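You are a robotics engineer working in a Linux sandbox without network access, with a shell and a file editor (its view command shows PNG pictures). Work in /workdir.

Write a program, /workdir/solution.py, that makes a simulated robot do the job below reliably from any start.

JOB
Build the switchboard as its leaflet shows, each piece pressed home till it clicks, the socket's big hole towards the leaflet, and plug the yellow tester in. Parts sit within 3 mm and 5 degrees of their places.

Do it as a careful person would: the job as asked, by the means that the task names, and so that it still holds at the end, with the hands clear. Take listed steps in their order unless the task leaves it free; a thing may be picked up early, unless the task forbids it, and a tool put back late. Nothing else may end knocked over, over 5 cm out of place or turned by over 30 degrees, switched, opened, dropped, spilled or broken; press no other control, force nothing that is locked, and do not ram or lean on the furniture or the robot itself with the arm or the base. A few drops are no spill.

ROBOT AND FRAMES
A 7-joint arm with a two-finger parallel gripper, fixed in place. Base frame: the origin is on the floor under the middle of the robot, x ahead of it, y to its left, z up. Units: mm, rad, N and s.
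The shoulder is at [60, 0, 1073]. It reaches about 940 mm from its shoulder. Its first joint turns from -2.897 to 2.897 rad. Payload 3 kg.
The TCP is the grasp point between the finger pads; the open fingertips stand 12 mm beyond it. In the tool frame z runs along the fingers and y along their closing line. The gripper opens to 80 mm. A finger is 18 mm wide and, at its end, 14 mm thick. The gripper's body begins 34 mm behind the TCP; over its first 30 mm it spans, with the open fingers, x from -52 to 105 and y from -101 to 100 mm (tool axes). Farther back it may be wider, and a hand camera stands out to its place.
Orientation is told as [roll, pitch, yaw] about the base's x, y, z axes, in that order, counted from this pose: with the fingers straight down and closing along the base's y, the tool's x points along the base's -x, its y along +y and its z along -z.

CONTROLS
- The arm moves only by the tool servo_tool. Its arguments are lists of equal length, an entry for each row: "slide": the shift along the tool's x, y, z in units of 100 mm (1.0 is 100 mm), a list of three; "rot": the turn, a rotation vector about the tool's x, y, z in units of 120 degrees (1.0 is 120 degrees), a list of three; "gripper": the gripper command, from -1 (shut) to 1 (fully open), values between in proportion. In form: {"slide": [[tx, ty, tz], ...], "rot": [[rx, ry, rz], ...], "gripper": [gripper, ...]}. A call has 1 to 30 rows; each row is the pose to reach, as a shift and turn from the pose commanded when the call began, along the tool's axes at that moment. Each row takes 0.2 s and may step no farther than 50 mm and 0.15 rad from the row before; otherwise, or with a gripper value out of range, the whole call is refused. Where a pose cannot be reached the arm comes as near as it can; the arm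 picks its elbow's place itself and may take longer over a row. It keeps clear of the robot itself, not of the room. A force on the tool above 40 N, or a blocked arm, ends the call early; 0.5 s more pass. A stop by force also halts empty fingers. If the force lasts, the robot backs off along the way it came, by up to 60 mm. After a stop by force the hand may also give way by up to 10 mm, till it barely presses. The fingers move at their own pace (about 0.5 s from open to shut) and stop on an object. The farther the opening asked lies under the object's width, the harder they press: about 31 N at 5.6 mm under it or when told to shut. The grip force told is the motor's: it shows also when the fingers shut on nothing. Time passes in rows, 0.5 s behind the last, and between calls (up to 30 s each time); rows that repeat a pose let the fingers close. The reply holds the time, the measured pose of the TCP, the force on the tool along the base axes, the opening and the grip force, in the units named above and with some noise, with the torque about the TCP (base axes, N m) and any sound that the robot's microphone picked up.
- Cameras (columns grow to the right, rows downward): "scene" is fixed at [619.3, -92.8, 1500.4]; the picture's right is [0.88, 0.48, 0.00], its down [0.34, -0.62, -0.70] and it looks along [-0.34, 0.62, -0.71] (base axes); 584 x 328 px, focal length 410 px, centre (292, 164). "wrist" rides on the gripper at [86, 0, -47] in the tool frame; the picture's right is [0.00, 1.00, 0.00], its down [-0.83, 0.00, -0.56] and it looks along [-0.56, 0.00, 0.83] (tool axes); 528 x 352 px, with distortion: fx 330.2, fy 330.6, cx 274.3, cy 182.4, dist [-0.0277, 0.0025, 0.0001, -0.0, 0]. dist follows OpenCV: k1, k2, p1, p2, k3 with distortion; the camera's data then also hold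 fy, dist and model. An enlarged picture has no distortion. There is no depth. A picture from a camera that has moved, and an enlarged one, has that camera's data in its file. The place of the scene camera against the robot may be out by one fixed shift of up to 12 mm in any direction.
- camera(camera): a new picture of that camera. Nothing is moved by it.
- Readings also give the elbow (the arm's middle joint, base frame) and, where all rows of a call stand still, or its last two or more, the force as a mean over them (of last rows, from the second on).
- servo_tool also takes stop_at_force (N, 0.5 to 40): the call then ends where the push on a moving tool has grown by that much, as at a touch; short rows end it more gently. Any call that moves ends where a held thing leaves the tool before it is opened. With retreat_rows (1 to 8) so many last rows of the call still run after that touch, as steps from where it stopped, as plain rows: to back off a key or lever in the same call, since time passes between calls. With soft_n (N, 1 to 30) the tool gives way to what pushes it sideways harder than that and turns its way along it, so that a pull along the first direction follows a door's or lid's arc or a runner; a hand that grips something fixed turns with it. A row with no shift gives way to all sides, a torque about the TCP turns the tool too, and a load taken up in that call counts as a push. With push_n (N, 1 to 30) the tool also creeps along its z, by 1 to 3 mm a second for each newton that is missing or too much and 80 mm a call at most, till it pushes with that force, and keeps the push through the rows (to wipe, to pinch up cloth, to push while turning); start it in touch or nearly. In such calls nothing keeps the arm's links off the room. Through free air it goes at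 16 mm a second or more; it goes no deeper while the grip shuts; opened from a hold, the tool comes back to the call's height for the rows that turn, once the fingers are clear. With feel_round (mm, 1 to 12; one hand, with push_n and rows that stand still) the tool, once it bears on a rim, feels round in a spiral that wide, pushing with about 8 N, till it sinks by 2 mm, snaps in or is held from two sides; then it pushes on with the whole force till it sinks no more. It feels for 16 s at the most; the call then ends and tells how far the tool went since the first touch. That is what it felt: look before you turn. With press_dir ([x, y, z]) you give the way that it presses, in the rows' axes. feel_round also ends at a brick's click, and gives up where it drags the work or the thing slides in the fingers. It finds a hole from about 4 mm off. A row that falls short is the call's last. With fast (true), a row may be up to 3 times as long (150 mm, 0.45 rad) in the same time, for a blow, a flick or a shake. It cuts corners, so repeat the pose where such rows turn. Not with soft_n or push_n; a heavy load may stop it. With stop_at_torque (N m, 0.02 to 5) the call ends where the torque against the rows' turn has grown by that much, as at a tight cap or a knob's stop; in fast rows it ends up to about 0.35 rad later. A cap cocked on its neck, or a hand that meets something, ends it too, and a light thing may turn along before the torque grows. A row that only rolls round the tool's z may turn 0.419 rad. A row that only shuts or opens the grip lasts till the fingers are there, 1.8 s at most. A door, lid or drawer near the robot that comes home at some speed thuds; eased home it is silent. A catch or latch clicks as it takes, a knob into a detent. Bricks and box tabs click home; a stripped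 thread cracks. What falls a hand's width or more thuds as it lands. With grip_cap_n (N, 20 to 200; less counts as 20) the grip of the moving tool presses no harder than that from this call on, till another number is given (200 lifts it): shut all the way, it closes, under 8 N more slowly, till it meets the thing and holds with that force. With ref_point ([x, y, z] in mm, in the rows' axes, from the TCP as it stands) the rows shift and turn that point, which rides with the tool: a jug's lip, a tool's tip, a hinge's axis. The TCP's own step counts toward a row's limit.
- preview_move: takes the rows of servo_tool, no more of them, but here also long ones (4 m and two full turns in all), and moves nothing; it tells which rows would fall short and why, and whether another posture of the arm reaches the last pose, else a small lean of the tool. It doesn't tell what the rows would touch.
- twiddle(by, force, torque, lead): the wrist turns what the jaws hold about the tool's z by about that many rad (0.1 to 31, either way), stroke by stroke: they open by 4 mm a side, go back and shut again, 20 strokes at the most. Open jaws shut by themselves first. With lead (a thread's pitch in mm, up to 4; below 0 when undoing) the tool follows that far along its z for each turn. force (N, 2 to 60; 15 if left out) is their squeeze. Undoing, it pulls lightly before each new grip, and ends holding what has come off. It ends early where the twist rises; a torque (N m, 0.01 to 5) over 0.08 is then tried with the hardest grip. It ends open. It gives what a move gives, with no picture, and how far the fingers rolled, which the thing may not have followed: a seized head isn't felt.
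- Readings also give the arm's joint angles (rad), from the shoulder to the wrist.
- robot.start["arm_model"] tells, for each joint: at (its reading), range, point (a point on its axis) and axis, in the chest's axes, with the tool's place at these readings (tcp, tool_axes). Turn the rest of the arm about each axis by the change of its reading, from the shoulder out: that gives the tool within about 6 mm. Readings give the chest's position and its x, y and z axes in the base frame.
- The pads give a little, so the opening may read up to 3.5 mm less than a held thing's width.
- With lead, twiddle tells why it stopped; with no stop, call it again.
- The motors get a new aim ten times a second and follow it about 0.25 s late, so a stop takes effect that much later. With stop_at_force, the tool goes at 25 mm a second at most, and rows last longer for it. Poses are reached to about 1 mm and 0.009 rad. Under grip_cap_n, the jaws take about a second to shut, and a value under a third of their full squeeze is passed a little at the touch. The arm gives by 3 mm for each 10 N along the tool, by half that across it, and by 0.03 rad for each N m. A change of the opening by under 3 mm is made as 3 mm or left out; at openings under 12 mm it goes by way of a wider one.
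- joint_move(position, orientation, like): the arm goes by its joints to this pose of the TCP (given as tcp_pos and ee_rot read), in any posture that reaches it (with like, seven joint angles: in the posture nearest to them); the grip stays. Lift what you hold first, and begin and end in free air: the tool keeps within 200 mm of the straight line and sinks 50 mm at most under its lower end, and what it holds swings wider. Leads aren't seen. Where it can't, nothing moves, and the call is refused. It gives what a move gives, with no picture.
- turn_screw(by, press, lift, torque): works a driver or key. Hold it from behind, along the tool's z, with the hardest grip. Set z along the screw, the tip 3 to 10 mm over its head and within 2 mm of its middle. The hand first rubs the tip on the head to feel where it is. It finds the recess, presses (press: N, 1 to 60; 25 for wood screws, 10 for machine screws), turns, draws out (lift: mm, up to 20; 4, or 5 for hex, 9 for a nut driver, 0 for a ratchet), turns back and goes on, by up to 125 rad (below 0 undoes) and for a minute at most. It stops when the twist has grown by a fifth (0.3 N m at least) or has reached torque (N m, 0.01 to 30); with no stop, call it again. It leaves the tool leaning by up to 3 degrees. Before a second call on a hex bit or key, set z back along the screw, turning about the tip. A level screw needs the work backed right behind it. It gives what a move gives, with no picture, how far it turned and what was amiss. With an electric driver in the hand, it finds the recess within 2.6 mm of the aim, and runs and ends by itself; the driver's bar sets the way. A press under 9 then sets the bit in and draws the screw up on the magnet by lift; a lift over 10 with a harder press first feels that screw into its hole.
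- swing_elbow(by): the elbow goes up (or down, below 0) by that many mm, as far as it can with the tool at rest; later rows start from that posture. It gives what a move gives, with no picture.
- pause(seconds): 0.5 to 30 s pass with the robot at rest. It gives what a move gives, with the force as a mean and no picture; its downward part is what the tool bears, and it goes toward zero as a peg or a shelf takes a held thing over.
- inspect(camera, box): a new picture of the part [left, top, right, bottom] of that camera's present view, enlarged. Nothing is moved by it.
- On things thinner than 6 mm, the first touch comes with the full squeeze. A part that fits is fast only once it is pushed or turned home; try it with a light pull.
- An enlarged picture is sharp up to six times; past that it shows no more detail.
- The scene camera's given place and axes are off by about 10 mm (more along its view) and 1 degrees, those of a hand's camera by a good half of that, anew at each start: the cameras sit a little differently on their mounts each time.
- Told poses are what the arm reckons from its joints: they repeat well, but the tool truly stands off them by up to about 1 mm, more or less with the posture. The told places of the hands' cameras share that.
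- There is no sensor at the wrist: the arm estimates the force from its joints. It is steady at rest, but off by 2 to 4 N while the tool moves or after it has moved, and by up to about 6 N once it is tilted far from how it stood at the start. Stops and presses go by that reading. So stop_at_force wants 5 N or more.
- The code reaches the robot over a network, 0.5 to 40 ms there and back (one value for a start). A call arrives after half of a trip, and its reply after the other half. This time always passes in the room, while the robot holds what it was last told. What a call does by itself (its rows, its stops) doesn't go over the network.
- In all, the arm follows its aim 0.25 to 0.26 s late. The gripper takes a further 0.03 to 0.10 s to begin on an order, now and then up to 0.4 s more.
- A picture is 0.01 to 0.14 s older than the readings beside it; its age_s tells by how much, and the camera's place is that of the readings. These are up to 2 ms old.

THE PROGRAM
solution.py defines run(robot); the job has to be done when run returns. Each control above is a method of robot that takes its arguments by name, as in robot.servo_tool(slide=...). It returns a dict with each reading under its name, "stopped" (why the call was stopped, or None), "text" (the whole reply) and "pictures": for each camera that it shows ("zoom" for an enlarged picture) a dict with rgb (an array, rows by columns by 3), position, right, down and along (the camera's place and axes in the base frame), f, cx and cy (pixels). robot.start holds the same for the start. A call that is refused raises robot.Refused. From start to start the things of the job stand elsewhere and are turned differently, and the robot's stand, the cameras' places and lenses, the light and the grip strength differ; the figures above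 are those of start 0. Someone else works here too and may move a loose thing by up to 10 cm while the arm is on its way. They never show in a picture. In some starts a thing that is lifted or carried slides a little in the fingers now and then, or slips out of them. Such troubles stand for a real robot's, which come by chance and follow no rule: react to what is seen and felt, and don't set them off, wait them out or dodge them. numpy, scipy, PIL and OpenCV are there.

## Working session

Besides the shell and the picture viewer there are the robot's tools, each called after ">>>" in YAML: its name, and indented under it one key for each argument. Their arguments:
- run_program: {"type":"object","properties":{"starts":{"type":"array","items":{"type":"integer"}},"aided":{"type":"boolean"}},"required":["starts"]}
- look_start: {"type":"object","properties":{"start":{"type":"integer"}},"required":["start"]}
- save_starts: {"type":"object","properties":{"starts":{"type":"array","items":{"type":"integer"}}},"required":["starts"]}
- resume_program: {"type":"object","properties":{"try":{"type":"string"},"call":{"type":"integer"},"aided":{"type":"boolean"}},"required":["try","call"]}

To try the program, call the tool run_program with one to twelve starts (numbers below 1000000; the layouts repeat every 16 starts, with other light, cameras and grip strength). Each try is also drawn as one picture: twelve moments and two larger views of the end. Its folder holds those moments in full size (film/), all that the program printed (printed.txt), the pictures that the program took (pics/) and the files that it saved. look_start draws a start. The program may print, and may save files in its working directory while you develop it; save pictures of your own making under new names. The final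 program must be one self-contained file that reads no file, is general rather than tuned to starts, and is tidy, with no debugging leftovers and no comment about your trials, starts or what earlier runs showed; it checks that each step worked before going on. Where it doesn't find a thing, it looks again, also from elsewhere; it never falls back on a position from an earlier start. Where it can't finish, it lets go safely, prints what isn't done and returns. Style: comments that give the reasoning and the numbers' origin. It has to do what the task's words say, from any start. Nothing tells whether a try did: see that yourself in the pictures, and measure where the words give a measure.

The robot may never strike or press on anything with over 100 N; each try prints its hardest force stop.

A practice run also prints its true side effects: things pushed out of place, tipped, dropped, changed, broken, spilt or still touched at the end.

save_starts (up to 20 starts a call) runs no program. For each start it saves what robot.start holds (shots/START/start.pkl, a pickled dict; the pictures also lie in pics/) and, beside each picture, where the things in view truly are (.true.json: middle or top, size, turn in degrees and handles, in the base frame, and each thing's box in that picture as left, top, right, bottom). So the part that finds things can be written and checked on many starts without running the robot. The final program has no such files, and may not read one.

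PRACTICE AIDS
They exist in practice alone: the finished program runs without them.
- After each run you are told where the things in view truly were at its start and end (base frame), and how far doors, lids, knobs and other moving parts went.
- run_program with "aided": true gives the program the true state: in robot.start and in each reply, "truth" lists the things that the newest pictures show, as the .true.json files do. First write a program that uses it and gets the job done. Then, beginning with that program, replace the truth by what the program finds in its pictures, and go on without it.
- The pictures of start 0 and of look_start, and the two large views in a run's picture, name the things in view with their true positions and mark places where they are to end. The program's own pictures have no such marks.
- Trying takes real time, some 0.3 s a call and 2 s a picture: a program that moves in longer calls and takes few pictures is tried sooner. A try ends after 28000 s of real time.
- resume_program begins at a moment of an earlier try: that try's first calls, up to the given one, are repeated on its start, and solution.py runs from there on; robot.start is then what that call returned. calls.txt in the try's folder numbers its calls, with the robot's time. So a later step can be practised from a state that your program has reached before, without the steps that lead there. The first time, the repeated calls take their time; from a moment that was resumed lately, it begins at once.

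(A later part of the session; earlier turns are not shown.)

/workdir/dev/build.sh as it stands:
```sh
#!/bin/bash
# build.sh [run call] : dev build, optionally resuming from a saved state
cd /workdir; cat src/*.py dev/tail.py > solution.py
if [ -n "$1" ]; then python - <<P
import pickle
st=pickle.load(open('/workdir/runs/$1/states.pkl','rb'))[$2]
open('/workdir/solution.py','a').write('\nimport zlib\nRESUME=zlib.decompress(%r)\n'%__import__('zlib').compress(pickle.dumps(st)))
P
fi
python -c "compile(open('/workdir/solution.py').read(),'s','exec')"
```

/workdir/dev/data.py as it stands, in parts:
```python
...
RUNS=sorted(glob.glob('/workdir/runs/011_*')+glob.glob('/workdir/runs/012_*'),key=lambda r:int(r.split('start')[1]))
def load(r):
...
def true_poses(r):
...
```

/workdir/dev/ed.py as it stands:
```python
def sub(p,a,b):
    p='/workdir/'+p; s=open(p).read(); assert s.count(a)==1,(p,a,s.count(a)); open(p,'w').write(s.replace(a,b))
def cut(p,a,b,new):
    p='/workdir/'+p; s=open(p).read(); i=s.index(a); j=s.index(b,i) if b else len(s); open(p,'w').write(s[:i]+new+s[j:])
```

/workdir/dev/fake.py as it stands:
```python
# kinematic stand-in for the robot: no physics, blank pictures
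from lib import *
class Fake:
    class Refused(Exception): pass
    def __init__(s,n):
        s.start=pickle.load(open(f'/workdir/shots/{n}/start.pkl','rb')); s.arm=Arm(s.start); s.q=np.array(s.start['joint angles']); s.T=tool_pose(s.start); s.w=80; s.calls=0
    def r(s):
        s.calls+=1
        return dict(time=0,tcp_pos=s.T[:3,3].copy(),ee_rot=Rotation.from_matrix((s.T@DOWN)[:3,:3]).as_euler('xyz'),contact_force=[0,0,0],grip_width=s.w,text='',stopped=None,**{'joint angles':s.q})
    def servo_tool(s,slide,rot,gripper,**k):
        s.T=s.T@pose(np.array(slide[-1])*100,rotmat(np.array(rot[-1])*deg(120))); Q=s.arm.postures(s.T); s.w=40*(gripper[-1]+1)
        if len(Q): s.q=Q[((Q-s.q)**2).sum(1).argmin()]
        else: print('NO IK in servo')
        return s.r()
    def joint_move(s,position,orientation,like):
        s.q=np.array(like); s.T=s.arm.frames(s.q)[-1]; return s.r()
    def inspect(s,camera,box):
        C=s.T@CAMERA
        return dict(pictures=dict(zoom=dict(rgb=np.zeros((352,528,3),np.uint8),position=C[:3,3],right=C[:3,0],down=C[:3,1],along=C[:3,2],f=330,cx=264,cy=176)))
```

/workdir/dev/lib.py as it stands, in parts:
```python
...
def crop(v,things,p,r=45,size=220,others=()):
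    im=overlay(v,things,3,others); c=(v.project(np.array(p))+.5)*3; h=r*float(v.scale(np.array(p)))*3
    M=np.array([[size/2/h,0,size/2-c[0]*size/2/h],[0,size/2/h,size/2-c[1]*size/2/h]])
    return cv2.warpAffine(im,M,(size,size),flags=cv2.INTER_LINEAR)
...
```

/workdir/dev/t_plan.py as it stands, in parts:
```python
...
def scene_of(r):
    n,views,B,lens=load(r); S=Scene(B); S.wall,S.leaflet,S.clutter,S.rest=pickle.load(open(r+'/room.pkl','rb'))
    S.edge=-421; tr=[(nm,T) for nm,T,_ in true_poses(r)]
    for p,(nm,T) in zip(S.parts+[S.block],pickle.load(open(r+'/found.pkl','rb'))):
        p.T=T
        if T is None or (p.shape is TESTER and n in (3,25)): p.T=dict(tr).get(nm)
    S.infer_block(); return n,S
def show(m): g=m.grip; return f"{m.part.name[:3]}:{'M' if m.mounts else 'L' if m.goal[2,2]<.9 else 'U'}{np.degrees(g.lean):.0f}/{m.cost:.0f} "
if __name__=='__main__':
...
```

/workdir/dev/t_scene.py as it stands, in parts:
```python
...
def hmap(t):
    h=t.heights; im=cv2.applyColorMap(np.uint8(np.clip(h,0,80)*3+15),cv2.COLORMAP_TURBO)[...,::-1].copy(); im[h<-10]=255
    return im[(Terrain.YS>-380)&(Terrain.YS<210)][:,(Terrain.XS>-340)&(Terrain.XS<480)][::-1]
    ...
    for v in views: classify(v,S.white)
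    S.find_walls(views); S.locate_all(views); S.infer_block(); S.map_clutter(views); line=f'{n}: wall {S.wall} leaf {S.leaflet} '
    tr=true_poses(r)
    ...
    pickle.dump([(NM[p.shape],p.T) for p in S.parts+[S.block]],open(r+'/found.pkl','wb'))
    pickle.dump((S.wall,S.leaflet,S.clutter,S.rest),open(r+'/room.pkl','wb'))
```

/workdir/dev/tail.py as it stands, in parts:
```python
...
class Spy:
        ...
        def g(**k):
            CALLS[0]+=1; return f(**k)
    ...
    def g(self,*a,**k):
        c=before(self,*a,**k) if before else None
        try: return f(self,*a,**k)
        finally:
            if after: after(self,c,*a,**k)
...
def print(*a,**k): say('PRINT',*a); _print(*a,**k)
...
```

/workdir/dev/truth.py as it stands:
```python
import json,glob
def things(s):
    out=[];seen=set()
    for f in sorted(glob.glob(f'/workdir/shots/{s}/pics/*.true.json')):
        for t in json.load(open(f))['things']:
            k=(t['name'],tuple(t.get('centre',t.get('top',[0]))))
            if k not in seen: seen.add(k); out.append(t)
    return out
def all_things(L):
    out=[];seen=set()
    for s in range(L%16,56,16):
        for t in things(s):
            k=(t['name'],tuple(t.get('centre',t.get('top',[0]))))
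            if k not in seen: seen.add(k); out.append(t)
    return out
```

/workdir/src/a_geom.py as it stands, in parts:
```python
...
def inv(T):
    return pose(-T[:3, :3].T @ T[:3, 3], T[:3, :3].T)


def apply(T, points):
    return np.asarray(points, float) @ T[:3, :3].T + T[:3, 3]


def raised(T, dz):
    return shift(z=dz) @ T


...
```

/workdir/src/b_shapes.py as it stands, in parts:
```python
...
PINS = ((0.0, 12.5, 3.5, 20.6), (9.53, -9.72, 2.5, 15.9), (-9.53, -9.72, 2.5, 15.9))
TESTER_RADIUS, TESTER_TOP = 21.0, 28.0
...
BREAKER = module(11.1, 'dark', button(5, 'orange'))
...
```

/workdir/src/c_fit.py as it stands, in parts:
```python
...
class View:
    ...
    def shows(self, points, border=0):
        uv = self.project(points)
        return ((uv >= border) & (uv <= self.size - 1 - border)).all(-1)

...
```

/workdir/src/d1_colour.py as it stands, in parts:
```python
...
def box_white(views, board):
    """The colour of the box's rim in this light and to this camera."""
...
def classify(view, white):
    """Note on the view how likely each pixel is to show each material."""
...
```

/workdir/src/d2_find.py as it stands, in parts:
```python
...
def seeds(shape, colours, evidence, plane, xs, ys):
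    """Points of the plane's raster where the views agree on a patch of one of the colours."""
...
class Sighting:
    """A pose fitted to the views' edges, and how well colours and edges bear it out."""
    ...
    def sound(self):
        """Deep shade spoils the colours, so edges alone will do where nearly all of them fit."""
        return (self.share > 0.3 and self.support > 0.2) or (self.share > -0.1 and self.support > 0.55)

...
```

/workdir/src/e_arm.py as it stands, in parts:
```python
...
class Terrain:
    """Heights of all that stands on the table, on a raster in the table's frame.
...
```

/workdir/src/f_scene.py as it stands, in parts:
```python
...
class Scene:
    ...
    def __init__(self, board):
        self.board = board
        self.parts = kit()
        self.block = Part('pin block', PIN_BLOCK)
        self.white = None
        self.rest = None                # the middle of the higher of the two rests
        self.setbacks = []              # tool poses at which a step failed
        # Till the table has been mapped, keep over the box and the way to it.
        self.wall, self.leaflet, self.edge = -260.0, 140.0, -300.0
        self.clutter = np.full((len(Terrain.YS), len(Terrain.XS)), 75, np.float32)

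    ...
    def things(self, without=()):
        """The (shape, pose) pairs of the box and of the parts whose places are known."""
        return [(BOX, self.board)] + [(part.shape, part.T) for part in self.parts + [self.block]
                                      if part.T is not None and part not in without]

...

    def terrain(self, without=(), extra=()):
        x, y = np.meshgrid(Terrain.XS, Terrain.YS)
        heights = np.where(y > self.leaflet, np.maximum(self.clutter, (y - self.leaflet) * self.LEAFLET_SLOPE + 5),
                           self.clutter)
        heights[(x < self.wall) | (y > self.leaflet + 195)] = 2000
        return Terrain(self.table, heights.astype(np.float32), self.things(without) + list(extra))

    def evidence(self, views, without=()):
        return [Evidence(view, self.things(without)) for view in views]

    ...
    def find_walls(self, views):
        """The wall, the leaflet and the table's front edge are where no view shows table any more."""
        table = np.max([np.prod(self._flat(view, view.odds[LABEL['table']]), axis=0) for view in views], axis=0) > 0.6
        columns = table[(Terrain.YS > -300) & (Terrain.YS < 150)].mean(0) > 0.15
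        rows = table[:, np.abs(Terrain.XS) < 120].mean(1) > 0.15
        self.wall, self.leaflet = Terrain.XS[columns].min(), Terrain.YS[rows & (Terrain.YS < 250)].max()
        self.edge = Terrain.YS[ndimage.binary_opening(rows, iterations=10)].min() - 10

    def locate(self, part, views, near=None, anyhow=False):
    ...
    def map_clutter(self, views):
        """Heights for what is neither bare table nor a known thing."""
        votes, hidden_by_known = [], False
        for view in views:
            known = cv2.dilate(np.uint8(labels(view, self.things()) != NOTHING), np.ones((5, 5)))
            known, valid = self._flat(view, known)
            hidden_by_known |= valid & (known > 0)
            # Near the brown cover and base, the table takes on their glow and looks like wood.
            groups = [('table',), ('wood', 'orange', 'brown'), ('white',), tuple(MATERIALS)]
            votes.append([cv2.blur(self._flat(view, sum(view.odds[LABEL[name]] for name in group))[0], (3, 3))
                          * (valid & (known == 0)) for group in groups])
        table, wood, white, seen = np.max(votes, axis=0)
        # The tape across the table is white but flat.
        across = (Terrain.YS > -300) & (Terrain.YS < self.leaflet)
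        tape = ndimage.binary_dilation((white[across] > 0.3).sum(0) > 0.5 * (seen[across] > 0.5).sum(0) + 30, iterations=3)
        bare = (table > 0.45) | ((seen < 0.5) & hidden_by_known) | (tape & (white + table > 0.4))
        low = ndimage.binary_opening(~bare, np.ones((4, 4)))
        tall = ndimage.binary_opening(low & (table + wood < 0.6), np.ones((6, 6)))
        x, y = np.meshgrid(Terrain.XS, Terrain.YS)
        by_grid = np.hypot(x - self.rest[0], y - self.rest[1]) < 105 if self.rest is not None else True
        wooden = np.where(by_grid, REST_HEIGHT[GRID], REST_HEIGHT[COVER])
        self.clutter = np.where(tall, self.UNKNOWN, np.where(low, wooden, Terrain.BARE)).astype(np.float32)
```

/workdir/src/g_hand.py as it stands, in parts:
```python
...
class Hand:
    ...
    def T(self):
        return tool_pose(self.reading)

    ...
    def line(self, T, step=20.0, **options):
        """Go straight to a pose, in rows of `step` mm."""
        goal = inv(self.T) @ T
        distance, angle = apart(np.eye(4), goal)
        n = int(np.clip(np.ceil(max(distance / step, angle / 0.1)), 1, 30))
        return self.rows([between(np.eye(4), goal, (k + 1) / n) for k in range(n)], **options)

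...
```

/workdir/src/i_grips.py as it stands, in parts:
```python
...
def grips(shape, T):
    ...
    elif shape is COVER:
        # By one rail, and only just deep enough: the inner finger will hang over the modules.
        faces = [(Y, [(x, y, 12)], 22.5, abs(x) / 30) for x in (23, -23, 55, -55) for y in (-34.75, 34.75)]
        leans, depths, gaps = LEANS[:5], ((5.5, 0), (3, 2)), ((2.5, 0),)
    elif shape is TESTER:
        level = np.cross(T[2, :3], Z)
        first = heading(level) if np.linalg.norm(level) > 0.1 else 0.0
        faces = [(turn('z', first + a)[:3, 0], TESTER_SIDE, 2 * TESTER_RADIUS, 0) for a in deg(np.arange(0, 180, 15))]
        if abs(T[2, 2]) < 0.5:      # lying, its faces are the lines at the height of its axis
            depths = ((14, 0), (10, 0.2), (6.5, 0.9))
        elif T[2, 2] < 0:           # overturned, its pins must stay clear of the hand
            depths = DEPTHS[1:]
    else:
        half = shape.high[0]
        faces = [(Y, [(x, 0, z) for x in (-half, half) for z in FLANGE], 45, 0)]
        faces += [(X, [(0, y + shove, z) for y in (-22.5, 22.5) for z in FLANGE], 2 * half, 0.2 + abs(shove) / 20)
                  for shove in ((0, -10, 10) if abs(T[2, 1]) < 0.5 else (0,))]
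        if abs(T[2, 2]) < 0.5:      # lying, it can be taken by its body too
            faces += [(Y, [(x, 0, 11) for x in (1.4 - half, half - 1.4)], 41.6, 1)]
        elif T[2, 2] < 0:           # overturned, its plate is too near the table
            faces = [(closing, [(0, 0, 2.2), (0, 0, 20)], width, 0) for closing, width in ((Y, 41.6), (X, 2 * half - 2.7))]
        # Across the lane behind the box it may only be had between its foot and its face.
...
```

View /workdir/runs/016_start2/pics/000_scene.png

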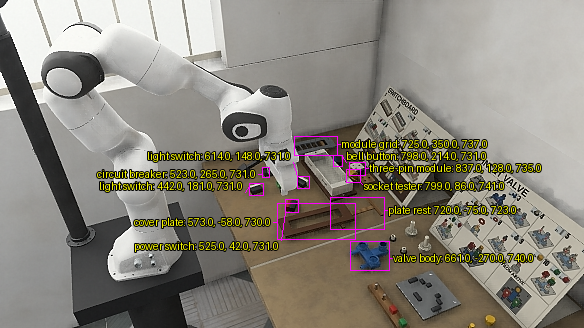

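```bash
cd /workdir; dev/e <<'EOF'
from t_plan import *
from t_scene import hmap
r=[r for r in RUNS if r.endswith('start2')][0]
n,S=scene_of(r); 
im=hmap(S.terrain()); 
n,views,B,lens=load(r)
t=S.parts[-1]
cs=[crop(v,[],t.middle,90,300) for v in views if v.shows(t.middle,10)]
print(len(cs))
cv2.imwrite('/tmp/a.png',np.vstack([cv2.resize(im,(1200,int(1200*im.shape[0]/im.shape[1])))[:520],np.hstack((cs*4)[:4])])[...,::-1])
EOF
```

```text
6
```

View /tmp/a.png

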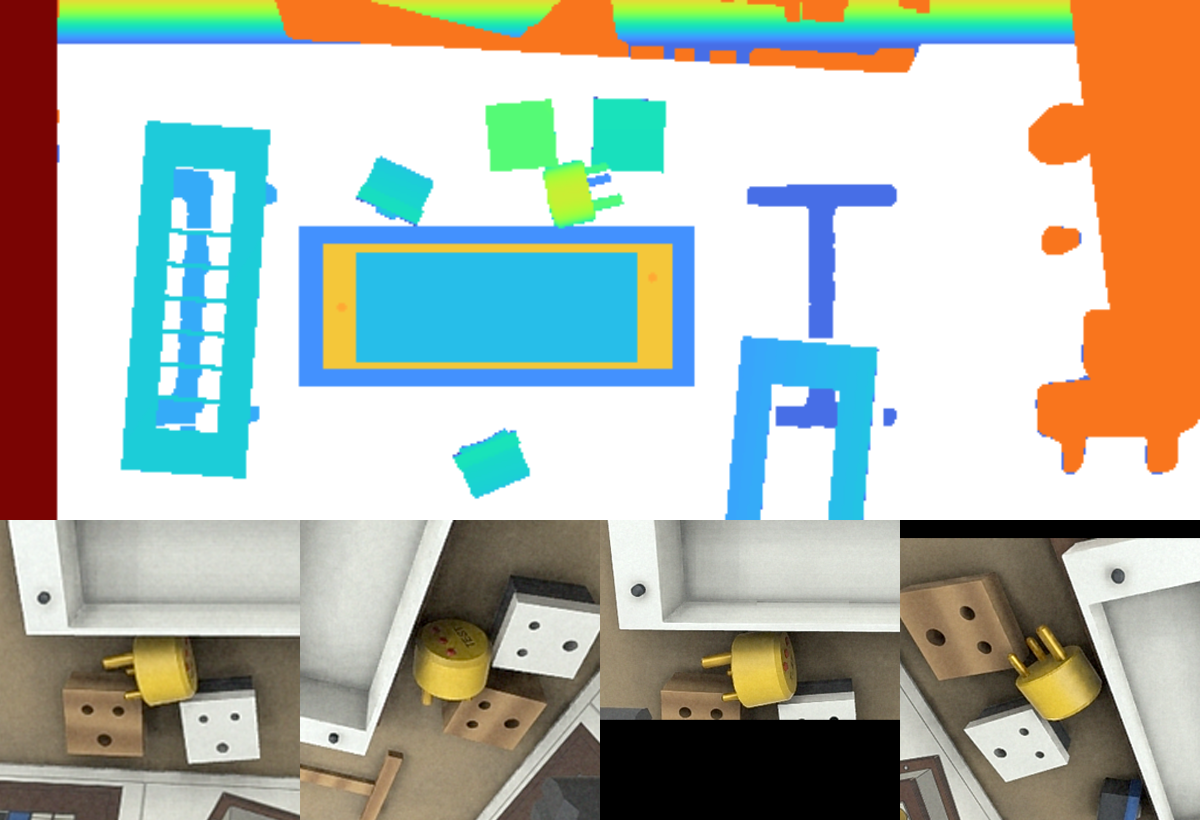

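```bash
cd /workdir; dev/e <<'EOF'
from ed import *
sub('src/f_scene.py',"self.wall, self.leaflet, self.edge = -260.0, 140.0, -300.0","self.wall, self.edge = -260.0, -300.0\n        self.leaflet, self.skew = 140.0, 0.0        # its foot is the line y = leaflet + skew * x")
cut('src/f_scene.py',"    def terrain(self","    def evidence",'''    def past_leaflet(self):
        return Terrain.YS[:, None] - self.leaflet - self.skew * Terrain.XS

    def terrain(self, without=(), extra=()):
        past = self.past_leaflet()
        heights = np.where(past > -2, past * self.LEAFLET_SLOPE + 8, self.clutter)
        heights[(Terrain.XS < self.wall) | (past > 195)] = 2000
        return Terrain(self.table, heights.astype(np.float32), self.things(without) + list(extra))

''')
sub('src/f_scene.py','''        self.wall, self.leaflet = Terrain.XS[columns].min(), Terrain.YS[rows & (Terrain.YS < 250)].max()
        self.edge = Terrain.YS[ndimage.binary_opening(rows, iterations=10)].min() - 10
''','''        self.wall = Terrain.XS[columns].min()
        self.edge = Terrain.YS[ndimage.binary_opening(rows, iterations=10)].min() - 10
        x, y = np.meshgrid(Terrain.XS, Terrain.YS)
        lane = (np.abs(x) < 150) & (y > 110) & (y < 250)
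        x, y, table = x[lane], y[lane], table[lane]
        lines = itertools.product(np.arange(130, 230, 1.0), np.arange(-0.12, 0.12, 0.01))
        self.leaflet, self.skew = max(lines, key=lambda line: (table == (y < line[0] + line[1] * x)).sum())
''')
sub('src/f_scene.py',"(tape & (white + table > 0.4))","(tape & (white + table > 0.4)) | (self.past_leaflet() > -4)")
sub('src/i_grips.py','''        if abs(T[2, 2]) < 0.5:      # lying, its faces are the lines at the height of its axis
            depths = ((14, 0), (10, 0.2), (6.5, 0.9))
''','''        if abs(T[2, 2]) < 0.5:
            # Lying, its faces are the lines at the height of its axis. It can also be had between
            # its back and the tip of its big pin; a lean of the hand then rolls it.
            depths, (x, y, _, pin) = ((14, 0), (10, 0.2), (6.5, 0.9)), PINS[0]
            faces.append((Z, [(x, y, (TESTER_TOP - pin) / 2)], TESTER_TOP + pin, 1))
''')
sub('dev/t_scene.py',"leaf {S.leaflet} ","leaf {S.leaflet} {S.skew:.2f} edge {S.edge} ")
sub('dev/t_scene.py',"(S.wall,S.leaflet,S.clutter,S.rest)","(S.wall,S.leaflet,S.skew,S.clutter,S.rest)")
sub('dev/t_plan.py',"S.wall,S.leaflet,S.clutter","S.wall,S.leaflet,S.skew,S.clutter")
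sub('dev/t_plan.py',"{np.degrees(g.lean):.0f}/","{'z' if g.closing[2] else ''}{np.degrees(g.lean):.0f}/")
EOF
grep -n "leaflet" src/*.py | grep -v "#" ; cd dev; (timeout 570 python t_scene.py 0 1 2 3 4 5 6 7 > /tmp/p1.txt 2>&1 &) ; timeout 570 python t_scene.py 24 25 26 27 28 29 30 31 > /tmp/p2.txt 2>&1; sleep 5; cat /tmp/p1.txt /tmp/p2.txt
```

```text
src/f_scene.py:23:    """The parts in the leaflet's order; the slots run from the LIGHTS end, the socket takes two."""
src/f_scene.py:69:    def past_leaflet(self):
src/f_scene.py:70:        return Terrain.YS[:, None] - self.leaflet - self.skew * Terrain.XS
src/f_scene.py:73:        past = self.past_leaflet()
src/f_scene.py:86:        """The wall, the leaflet and the table's front edge are where no view shows table any more."""
src/f_scene.py:96:        self.leaflet, self.skew = max(lines, key=lambda line: (table == (y < line[0] + line[1] * x)).sum())
src/f_scene.py:102:        xs, ys = np.arange(self.wall + 10, 460, 3.0), np.arange(self.edge, self.leaflet - 8, 3.0)
src/f_scene.py:168:        across = (Terrain.YS > -300) & (Terrain.YS < self.leaflet)
src/f_scene.py:170:        bare = (table > 0.45) | ((seen < 0.5) & hidden_by_known) | (tape & (white + table > 0.4)) | (self.past_leaflet() > -4)
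0: wall -299.5 leaf 168.0 -0.01 edge -407.0  20
1: wall -299.5 leaf 171.0 -0.00 edge -395.0 tester 4mm 166d;  24
2: wall -299.5 leaf 175.0 -0.06 edge -393.5 tester 1mm 111d;  21
3: wall -298.0 leaf 184.0 -0.02 edge -410.0  20
4: wall -299.5 leaf 168.0 -0.02 edge -398.0  29
5: wall -299.5 leaf 164.0 -0.02 edge -404.0  22
6: wall -299.5 leaf 171.0 -0.02 edge -396.5  23
7: wall -301.0 leaf 177.0 -0.00 edge -396.5  28
24: wall -299.5 leaf 177.0 -0.00 edge -395.0 tester 0mm 25d;  26
25: wall -298.0 leaf 174.0 0.02 edge -396.5  21
26: wall -299.5 leaf 186.0 -0.02 edge -395.0 grid 4mm 1d;  25
27: wall -299.5 leaf 186.0 -0.00 edge -410.0 NO circuit breaker  37
28: wall -299.5 leaf 176.0 -0.02 edge -396.5  28
29: wall -299.5 leaf 180.0 -0.02 edge -395.0  20
30: wall -299.5 leaf 177.0 -0.00 edge -393.5  23
31: wall -298.0 leaf 175.0 -0.00 edge -398.0  17
```

```bash
cd /workdir; dev/e <<'EOF'
from data import *
ims=[cv2.resize(cv2.imread(r+'/map.png'),None,fx=0.62,fy=0.62,interpolation=cv2.INTER_AREA) for r in RUNS]
cv2.imwrite('/tmp/a.png',np.vstack([np.hstack(ims[i:i+4]) for i in range(0,16,4)]))
EOF
cd dev; (timeout 560 python t_plan.py 0 1 2 3 4 5 6 7 > /tmp/p1.txt 2>&1 &) ; timeout 560 python t_plan.py 24 25 26 27 28 29 30 31 > /tmp/p2.txt 2>&1; sleep 25; cat /tmp/p1.txt /tmp/p2.txt
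```

```text
0: tes:L-7/5 fir:U14/5 sec:L7/2 sec:U-14/2 bel:U14/5 cir:U-14/6 pil:U-14/3 pow:U-14/2 soc:U7/4 cov:M7/5 tes:Lz-26/3 tes:Lz-7/2 tes:M46/6  10
1: tes:DRAG[ -0. -40.] fir:U-26/5 sec:L0/1 sec:U-14/2 bel:L14/5 bel:U-14/3 cir:U-20/5 tes:L0/3 pil:U-14/9 pow:U-14/2 cov:M7/5 tes:M50/5  15
2: bel:L7/7 tes:Lz7/5 fir:L-7/6 fir:U-14/5 sec:U-14/5 bel:U-26/5 bel:M7/10 cir:U-14/2 pil:U-14/2 pow:U-14/3 soc:M7/7 cov:M7/5 tes:Lz-26/4 tes:Lz-7/3 tes:M46/6  14
3: cir:L20/6 fir:U-14/5 sec:U-14/2 bel:L7/6 bel:U46/4 cir:U-14/2 pil:U-14/2 pow:U-14/2 cov:M7/5 tes:M40/6  7
4: fir:L20/3 fir:U-20/3 sec:L14/5 sec:U-20/3 bel:Lz-20/6 bel:U40/3 cir:U-14/2 pil:U-14/2 pow:U-14/2 soc:U0/3 cov:M0/5  14
5: bel:Lz-26/10 fir:U-20/3 sec:U-14/3 bel:U-14/2 cir:U-14/2 pil:U-14/2 pow:U-14/2 soc:U14/9 cov:M7/5  13
6: bel:DRAG[17. 10.] fir:U14/4 sec:U40/3 bel:U14/4 cir:Lz0/5 cir:U-14/4 pil:U-14/3 pow:U-14/2 cov:M-7/6  15
7: cir:U-7/5 soc:PUSH[ 7. 19.] fir:Lz14/8 fir:U-20/4 sec:L7/5 sec:U-26/4 bel:U-14/5 pil:U-14/3 pow:U-14/2 soc:U-7/4 cov:M0/5 tes:Lz-7/5 tes:M50/5  13
24: bel:U-26/4 gri:M-14/5 fir:U-14/6 sec:U-26/5 cir:U-14/5 pil:Lz0/4 pil:U-14/2 pow:Lz20/7 pow:U-14/2 cov:M7/5 tes:Lz0/4 tes:M46/5  9
25: fir:Lz0/6 fir:U-14/3 bel:L7/5 bel:U-14/3 cir:U-14/2 pil:Lz0/4 pil:U-14/2 pow:U-14/2 cov:M-7/5 tes:Lz-7/4 tes:M50/5  6
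26: bel:Lz30/9 fir:U-14/3 sec:U-14/3 bel:U-20/3 cir:U-20/3 pil:U-26/5 pow:U40/5 tes:L-26/4 soc:U20/6 cov:M7/5 tes:M46/5  10
27: fir:U-7/7 sec:L-30/5 sec:U-26/7 bel:U-14/3 cir:U40/5 pil:U-30/3 pow:U-14/3 cov:M0/6  6
28: pow:PUSH[35. 20.] fir:U-14/7 sec:U-20/3 bel:L7/3 bel:U-14/2 cir:U-14/2 pil:U-14/2 pow:U-30/6 soc:U7/3 cov:M7/5  15
29: bel:L-7/4 fir:U-14/2 sec:U14/4 bel:U-14/3 cir:U-14/3 pil:L-7/2 pil:U-14/2 pow:U-14/2 cov:M7/5  5
30: fir:Lz14/6 fir:U-14/2 soc:U-7/4 bel:Lz0/8 bel:U-14/4 cir:U-20/2 pil:U-20/3 pow:U46/10 cov:M0/5 tes:M50/5  11
31: soc:U-14/6 fir:U-26/7 sec:U40/4 bel:U-30/3 cir:U-7/9 pil:Lz-20/6 pil:U-14/2 pow:U-14/6 cov:M7/5 tes:Lz-7/3 tes:M46/6  15
```

View /tmp/a.png

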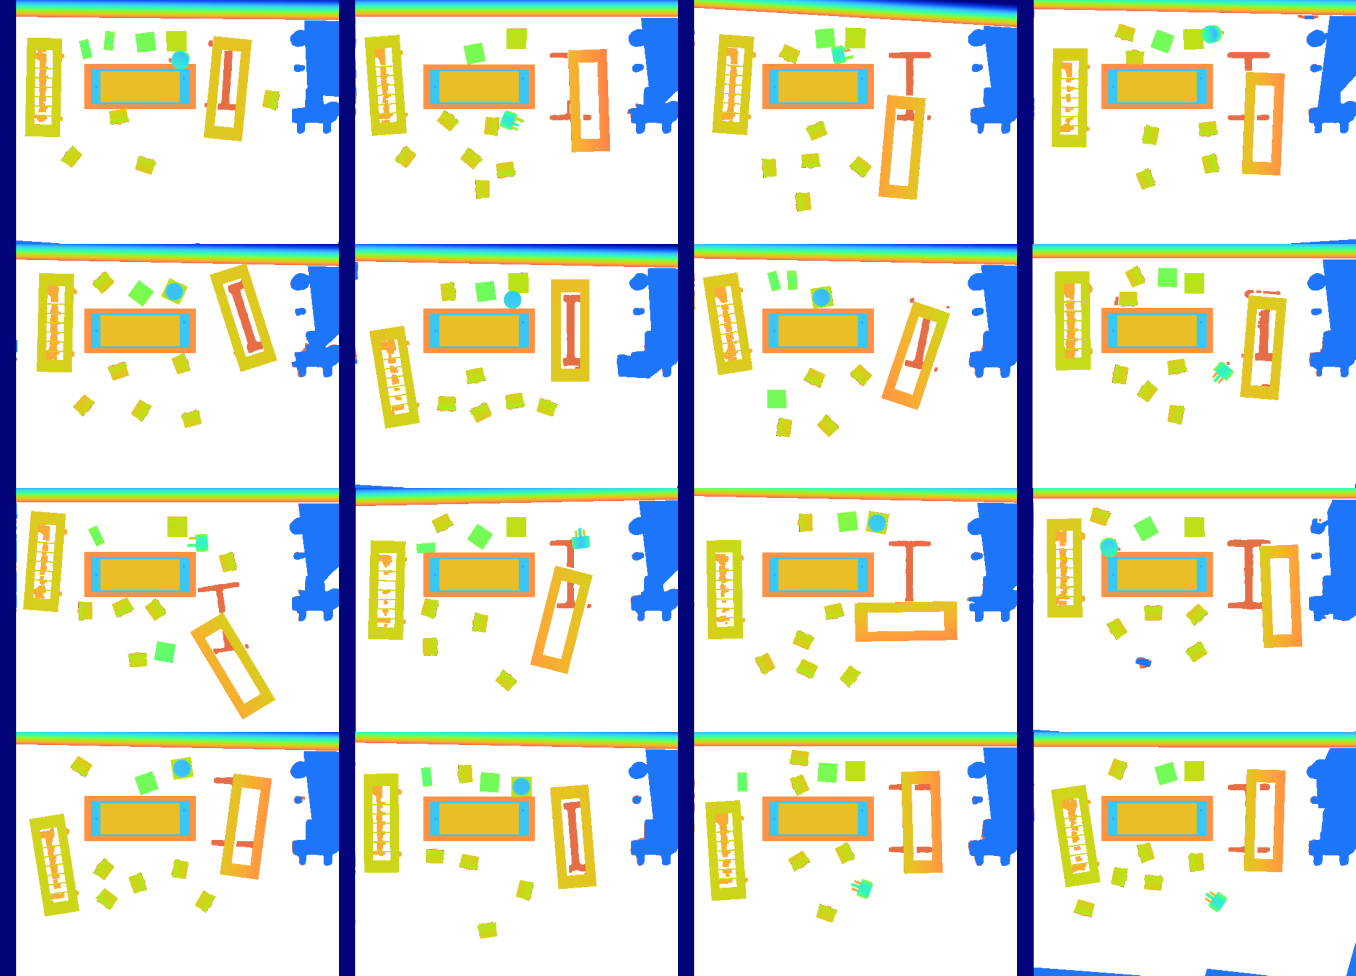

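```bash
cd /workdir; dev/e <<'EOF'
from t_plan import *
r=[r for r in RUNS if r.endswith('start27')][0]
n,S=scene_of(r); n,views,B,lens=load(r); S.white=box_white(views,B)
for v in views: classify(v,S.white)
p=S.parts[4]; print(p.T, apply(inv(S.table),p.middle))
tr=[(T,s) for nm,T,s in true_poses(r) if nm=='circuit breaker']; print([(apply(inv(S.table)@T,BREAKER.middle),s) for T,s in tr])
m=p.middle
vs=[v for v in views if v.shows(m,0)]
ev=S.evidence(views,[p]); s=Sighting(BREAKER,p.T,ev); print(s.support,s.share,s.sound,len(vs))
xs, ys = np.arange(S.wall + 10, 460, 3.0), np.arange(S.edge, S.leaflet - 8, 3.0)
print([apply(inv(S.table),x).round() for x in seeds(BREAKER,['orange','dark'],ev,raised(S.table,16),xs,ys)])
cs=[]
for v in vs:
    cs.append(crop(v,[(BREAKER,p.T)],m,60,260)); 
cv2.imwrite('/tmp/a.png',np.hstack(cs)[...,::-1])
EOF
```

```text
[[ -0.08    0.4    -0.913 321.743]
 [ -0.033  -0.916  -0.399 421.974]
 [ -0.996  -0.002   0.087 728.617]
 [  0.      0.      0.      1.   ]] [ -32.535 -210.518   10.312]
[(array([ -32.535, -210.518,   10.312]), np.float64(0.476458105001656))]
0.42210017944007644 0.2555676238142903 False 2
[array([247.,  29.,  16.]), array([ 91., 128.,  16.]), array([-137.,   74.,   16.]), array([ -38., -226.,   16.]), array([ -35., -208.,   16.]), array([-290.,  164.,   16.])]
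```

View /tmp/a.png

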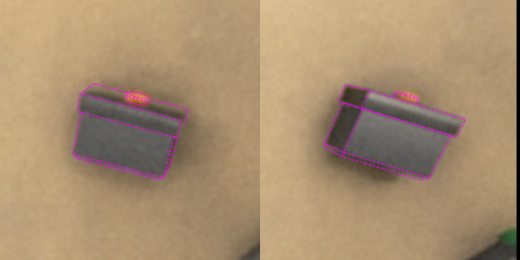

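```bash
cd /workdir; dev/e <<'EOF'
from ed import *
sub('src/d2_find.py','''        """Deep shade spoils the colours, so edges alone will do where nearly all of them fit."""
        return (self.share > 0.3 and self.support > 0.2) or (self.share > -0.1 and self.support > 0.55)''','''        """Gloss and deep shade spoil the colours, so the better the edges fit, the less colour is asked for."""
        return any(self.share > share and self.support > support for share, support in ((0.3, 0.2), (0.2, 0.38), (-0.1, 0.55)))''')
EOF
dev/build.sh
```

```text
(no output)
```

>>> run_program:
  starts: [32,33,34,35,36,37,39,40,41,42,46,47]

```text
start 32: the program did not end by itself; ended at 109 s after 52 calls; force stops 0; side effects: none; picture: runs/017_start32/film.png
truly, at the start (base frame, mm): module grid middle [240.0, 776.0, 737.0], turned 44.0 degrees; light switch middle [609.0, 365.0, 731.0], turned 125.0 degrees; light switch middle [377.0, 769.0, 737.0], turned -32.0 degrees; bell button middle [432.0, 743.0, 737.0], turned -51.0 degrees; circuit breaker middle [169.0, 609.0, 731.0], turned -83.0 degrees; pilot lamp module middle [318.0, 596.0, 731.0], turned 54.0 degrees; power switch middle [282.0, 469.0, 731.0], turned -153.0 degrees; three-pin module middle [492.0, 678.0, 735.0], turned 142.0 degrees; cover plate middle [553.0, 459.0, 732.0], turned -140.0 degrees; socket tester middle [524.0, 590.0, 743.0], turned -130.0 degrees
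truly, at the end (base frame, mm): module grid middle [240.0, 776.0, 737.0], turned 44.0 degrees; light switch middle [609.0, 365.0, 731.0], turned 125.0 degrees; light switch middle [377.0, 769.0, 737.0], turned -32.0 degrees; bell button middle [432.0, 743.0, 737.0], turned -51.0 degrees; circuit breaker middle [169.0, 609.0, 731.0], turned -83.0 degrees; pilot lamp module middle [318.0, 596.0, 731.0], turned 54.0 degrees; power switch middle [282.0, 469.0, 731.0], turned -153.0 degrees; three-pin module middle [492.0, 678.0, 735.0], turned 142.0 degrees; cover plate middle [553.0, 459.0, 732.0], turned -140.0 degrees; socket tester middle [524.0, 590.0, 743.0], turned -130.0 degrees; plate rest middle [240.0, 776.0, 727.0], turned -46.0 degrees; pin block middle [547.0, 628.0, 731.0], turned -43.0 degrees; plate rest middle [573.0, 481.0, 723.0], turned -49.0 degrees; switchboard leaflet middle [584.0, 806.0, 853.0], turned -45.0 degrees

start 33: the simulator could not run this start; take another

start 34: the simulator could not run this start; take another

start 35: the program ran to its end; ended at 694 s after 378 calls; force stops 0; side effects: none; picture: runs/017_start35/film.png
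truly, at the start (base frame, mm): module grid middle [778.0, -203.0, 737.0], turned -46.0 degrees; light switch middle [423.0, -331.0, 731.0], turned 57.0 degrees; light switch middle [576.0, -276.0, 731.0], turned -146.0 degrees; bell button middle [736.0, -383.0, 731.0], turned 134.0 degrees; circuit breaker middle [793.0, -408.0, 731.0], turned -63.0 degrees; pilot lamp module middle [487.0, -385.0, 731.0], turned -38.0 degrees; power switch middle [508.0, -194.0, 731.0], turned 67.0 degrees; three-pin module middle [715.0, -458.0, 735.0], turned -155.0 degrees; cover plate middle [402.0, -490.0, 729.0], turned -48.0 degrees; socket tester middle [641.0, -558.0, 742.0], turned 143.0 degrees
truly, at the end (base frame, mm): module grid middle [647.0, -371.0, 773.0], turned -135.0 degrees; light switch middle [448.0, -250.0, 737.0], turned -130.0 degrees; light switch middle [576.0, -276.0, 731.0], turned -146.0 degrees; bell button middle [736.0, -383.0, 731.0], turned 134.0 degrees; circuit breaker middle [591.0, -125.0, 731.0], turned -80.0 degrees; pilot lamp module middle [487.0, -385.0, 731.0], turned -38.0 degrees; power switch middle [569.0, -191.0, 731.0], turned 61.0 degrees; three-pin module middle [715.0, -458.0, 735.0], turned -155.0 degrees; cover plate middle [402.0, -490.0, 729.0], turned -48.0 degrees; socket tester middle [641.0, -558.0, 742.0], turned 143.0 degrees; pin block middle [666.0, -515.0, 731.0], turned -133.0 degrees; plate rest middle [491.0, -527.0, 723.0], turned -135.0 degrees; switchboard leaflet middle [842.0, -571.0, 853.0], turned -136.0 degrees; plate rest middle [778.0, -203.0, 727.0], turned -136.0 degrees; diaphragm middle [410.0, -672.0, 728.0], turned -135.0 degrees; plunger guide middle [460.0, -721.0, 746.0], turned -135.0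 degrees
Looking again: the first light switch has turned too far in the fingers
Looking again: the first light switch has turned too far in the fingers
Looking again: a move was stopped: the held thing left the tool; the commanded pose is now the measured one
Looking again: the power switch has turned too far in the fingers
Looking again: there is no way to take the first light switch
Looking again: there is no way to take the first light switch
Not done: first light switch, second light switch, bell button, circuit breaker, pilot lamp, power switch, socket, cover, tester

start 36: the simulator could not run this start; take another

start 37: the program ran to its end; ended at 105 s after 88 calls; force stops 0; side effects: none; picture: runs/017_start37/film.png
truly, at the start (base frame, mm): module grid middle [253.0, 676.0, 737.0], turned 54.0 degrees; light switch middle [341.0, 469.0, 731.0], turned -108.0 degrees; circuit breaker middle [462.0, 365.0, 731.0], turned -155.0 degrees; pilot lamp module middle [393.0, 540.0, 731.0], turned 56.0 degrees; power switch middle [417.0, 429.0, 731.0], turned 55.0 degrees; three-pin module middle [556.0, 667.0, 735.0], turned -127.0 degrees; cover plate middle [633.0, 456.0, 732.0], turned 45.0 degrees; socket tester middle [588.0, 607.0, 745.0], turned 136.0 degrees; plunger middle [774.0, 152.0, 739.0], turned -45.0 degrees; valve body middle [729.0, 277.0, 740.0], turned -45.0 degrees; plunger middle [803.0, 124.0, 739.0], turned -45.0 degrees; red terminal cap middle [834.0, 92.0, 738.0], turned -45.0 degrees; small parts board middle [834.0, 92.0, 727.0], turned -45.0 degrees
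truly, at the end (base frame, mm): module grid middle [253.0, 676.0, 737.0], turned 54.0 degrees; light switch middle [341.0, 469.0, 731.0], turned -108.0 degrees; light switch middle [296.0, 541.0, 731.0], turned 42.0 degrees; circuit breaker middle [462.0, 365.0, 731.0], turned -155.0 degrees; pilot lamp module middle [393.0, 540.0, 731.0], turned 56.0 degrees; power switch middle [417.0, 429.0, 731.0], turned 55.0 degrees; three-pin module middle [556.0, 667.0, 735.0], turned -127.0 degrees; cover plate middle [633.0, 456.0, 732.0], turned 45.0 degrees; socket tester middle [588.0, 607.0, 745.0], turned 136.0 degrees
Looking again: the box is not to be seen
Looking again: the box is not to be seen
Looking again: the box is not to be seen
Looking again: the box is not to be seen
Looking again: the box is not to be seen
Looking again: the box is not to be seen
Not done: grid, first light switch, second light switch, bell button, circuit breaker, pilot lamp, power switch, socket, cover, tester

start 39: the simulator could not run this start; take another

start 40: the simulator could not run this start; take another

start 41: the program did not end by itself; ended at 241 s after 162 calls; force stops 0; side effects: none; picture: runs/017_start41/film.png
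truly, at the start (base frame, mm): module grid middle [683.0, 318.0, 737.0], turned -2.0 degrees; light switch middle [785.0, 223.0, 737.0], turned 4.0 degrees; light switch middle [639.0, 213.0, 731.0], turned 75.0 degrees; bell button middle [844.0, 183.0, 731.0], turned 26.0 degrees; circuit breaker middle [465.0, 29.0, 731.0], turned 140.0 degrees; pilot lamp module middle [604.0, 94.0, 731.0], turned -100.0 degrees; power switch middle [546.0, 212.0, 731.0], turned 92.0 degrees; three-pin module middle [812.0, 93.0, 735.0], turned -34.0 degrees; cover plate middle [611.0, -104.0, 730.0], turned -14.0 degrees; socket tester middle [808.0, -151.0, 748.0], turned -83.0 degrees; plate rest middle [683.0, 318.0, 727.0], turned -92.0 degrees
truly, at the end (base frame, mm): module grid middle [720.0, 95.0, 773.0], turned -90.0 degrees; light switch middle [564.0, 19.0, 731.0], turned 60.0 degrees; bell button middle [844.0, 183.0, 731.0], turned 26.0 degrees; circuit breaker middle [465.0, 29.0, 731.0], turned 140.0 degrees; three-pin module middle [812.0, 93.0, 735.0], turned -34.0 degrees; cover plate middle [611.0, -104.0, 730.0], turned -14.0 degrees; socket tester middle [808.0, -151.0, 748.0], turned -83.0 degrees; plunger guide middle [835.0, -285.0, 746.0], turned -90.0 degrees; diaphragm middle [765.0, -285.0, 728.0], turned -90.0 degrees; plate rest middle [720.0, -125.0, 723.0], turned -90.0 degrees; diaphragm middle [765.0, -345.0, 728.0], turned -90.0 degrees; plunger guide middle [835.0, -360.0, 746.0], turned -90.0 degrees; valve body middle [661.0, -320.0, 740.0], turned -90.0 degrees; pin block middle [835.0, 5.0, 731.0], turned -90.0 degrees; switchboard leaflet middle [989.0, 72.0, 853.0], turned -89.0 degrees; valve leaflet middle [990.0, -510.0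, 853.0], turned -90.0 degrees
Looking again: the first light switch has turned too far in the fingers

start 42: the simulator could not run this start; take another

start 46: the program ran to its end; ended at 1453 s after 849 calls; force stops 0; side effects: none; picture: runs/017_start46/film.png
truly, at the start (base frame, mm): module grid middle [593.0, 418.0, 737.0], turned 4.0 degrees; light switch middle [587.0, 129.0, 731.0], turned 116.0 degrees; light switch middle [759.0, 378.0, 737.0], turned -90.0 degrees; bell button middle [752.0, 241.0, 731.0], turned -67.0 degrees; circuit breaker middle [443.0, 175.0, 731.0], turned 161.0 degrees; pilot lamp module middle [567.0, 241.0, 731.0], turned 31.0 degrees; power switch middle [816.0, 240.0, 731.0], turned -7.0 degrees; three-pin module middle [781.0, 172.0, 735.0], turned 176.0 degrees; cover plate middle [662.0, -56.0, 729.0], turned 2.0 degrees; socket tester middle [503.0, 92.0, 741.0], turned -19.0 degrees; valve body middle [611.0, -220.0, 740.0], turned -90.0 degrees; plate rest middle [670.0, -25.0, 723.0], turned -90.0 degrees; diaphragm middle [715.0, -185.0, 728.0], turned -90.0 degrees; plunger middle [555.0, -340.0, 739.0], turned -90.0 degrees; diaphragm middle [715.0, -245.0, 728.0], turned -90.0 degrees; plunger guide middle [785.0, -185.0, 746.0], turned -90.0 degrees
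truly, at the end (base frame, mm): module grid middle [670.0, 195.0, 773.0], turned -90.0 degrees; light switch middle [670.0, 275.0, 772.0], turned -90.0 degrees; light switch middle [670.0, 252.0, 772.0], turned -90.0 degrees; bell button middle [670.0, 229.0, 772.0], turned -90.0 degrees; circuit breaker middle [670.0, 206.0, 771.0], turned -90.0 degrees; pilot lamp module middle [670.0, 183.0, 771.0], turned -90.0 degrees; power switch middle [670.0, 161.0, 772.0], turned -90.0 degrees; three-pin module middle [670.0, 126.0, 770.0], turned -90.0 degrees; cover plate middle [670.0, 195.0, 777.0], turned -90.0 degrees; socket tester middle [670.0, 126.0, 789.0], turned -90.0 degrees; pin block middle [785.0, 105.0, 731.0], turned -90.0 degrees; plate rest middle [670.0, -25.0, 723.0], turned -90.0 degrees; switchboard leaflet middle [941.0, 190.0, 853.0], turned -90.0 degrees; plate rest middle [593.0, 418.0, 727.0], turned -86.0 degrees; diaphragm middle [715.0, -185.0, 728.0], turned -90.0 degrees; plunger guide middle [785.0, -185.0, 746.0], turned -90.0 degrees
Looking again: a move was stopped: the held thing left the tool; the commanded pose is now the measured one
Looking again: the circuit breaker has turned too far in the fingers
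Looking again: the circuit breaker has turned too far in the fingers
Looking again: there is no way to take the circuit breaker
Looking again: the cover is not properly in the fingers
The switchboard is built.

start 47: the program did not end by itself; ended at 110 s after 64 calls; force stops 0; side effects: none; picture: runs/017_start47/film.png
truly, at the start (base frame, mm): module grid middle [237.0, 722.0, 737.0], turned 54.0 degrees; light switch middle [291.0, 509.0, 731.0], turned -140.0 degrees; light switch middle [424.0, 764.0, 731.0], turned 114.0 degrees; bell button middle [243.0, 576.0, 731.0], turned 122.0 degrees; circuit breaker middle [127.0, 582.0, 731.0], turned 29.0 degrees; pilot lamp module middle [328.0, 574.0, 731.0], turned -29.0 degrees; power switch middle [398.0, 471.0, 731.0], turned -39.0 degrees; three-pin module middle [499.0, 674.0, 735.0], turned -28.0 degrees; cover plate middle [587.0, 425.0, 729.0], turned -137.0 degrees; socket tester middle [366.0, 375.0, 741.0], turned 11.0 degrees; valve body middle [658.0, 277.0, 740.0], turned -45.0 degrees; plunger middle [704.0, 152.0, 739.0], turned -45.0 degrees; plunger middle [732.0, 124.0, 739.0], turned -45.0 degrees; red terminal cap middle [764.0, 92.0, 738.0], turned -45.0 degrees; plate rest middle [562.0, 456.0, 723.0], turned -45.0 degrees
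truly, at the end (base frame, mm): module grid middle [237.0, 722.0, 737.0], turned 54.0 degrees; light switch middle [291.0, 509.0, 731.0], turned -140.0 degrees; light switch middle [424.0, 764.0, 731.0], turned 114.0 degrees; bell button middle [243.0, 576.0, 731.0], turned 122.0 degrees; circuit breaker middle [127.0, 582.0, 731.0], turned 29.0 degrees; pilot lamp module middle [328.0, 574.0, 731.0], turned -29.0 degrees; power switch middle [398.0, 471.0, 731.0], turned -39.0 degrees; three-pin module middle [499.0, 674.0, 735.0], turned -28.0 degrees; cover plate middle [587.0, 425.0, 729.0], turned -137.0 degrees; socket tester middle [366.0, 375.0, 741.0], turned 11.0 degrees; plate rest middle [237.0, 722.0, 727.0], turned -36.0 degrees; pin block middle [551.0, 629.0, 731.0], turned -45.0 degrees; plate rest middle [562.0, 456.0, 723.0], turned -45.0 degrees
```

```bash
cd /workdir; free -m; nproc; cat /sys/fs/cgroup/memory.max /sys/fs/cgroup/memory.peak /sys/fs/cgroup/memory.events 2>/dev/null; ls runs | grep 017; for s in 32 41 47; do echo == $s; ls runs/017_start$s | head -20; cat runs/017_start$s/printed.txt | tail -5; tail -3 runs/017_start$s/calls.txt | cut -c1-200; done; df -h /workdir /tmp
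```

```text
               total        used        free      shared  buff/cache   available
Mem:            3984         346        3555          13         305        3638
Swap:              0           0           0
2
017_start32
017_start33
017_start34
017_start35
017_start36
017_start37
017_start39
017_start40
017_start41
017_start42
017_start46
017_start47
== 32
calls.txt
film
film.png
ov_011.jpg
ov_014.jpg
pics
printed.txt
solution.py
50 107.8 s inspect
51 109.2 s joint_move
52 109.3 s inspect
== 41
calls.txt
film
film.png
ov_011.jpg
ov_014.jpg
ov_015.jpg
ov_016.jpg
ov_017.jpg
ov_018.jpg
ov_019.jpg
ov_020.jpg
ov_029.jpg
pics
printed.txt
solution.py
Looking again: the first light switch has turned too far in the fingers
160 239.3 s inspect
161 240.8 s joint_move
162 240.8 s inspect
== 47
calls.txt
film
film.png
ov_011.jpg
ov_014.jpg
pics
printed.txt
solution.py
62 107.2 s inspect
63 109.5 s joint_move
64 109.5 s inspect
Filesystem      Size  Used Avail Use% Mounted on
/dev/vda        252G  2.7G   79G   4% /
/dev/vda        252G  2.7G   79G   4% /
```

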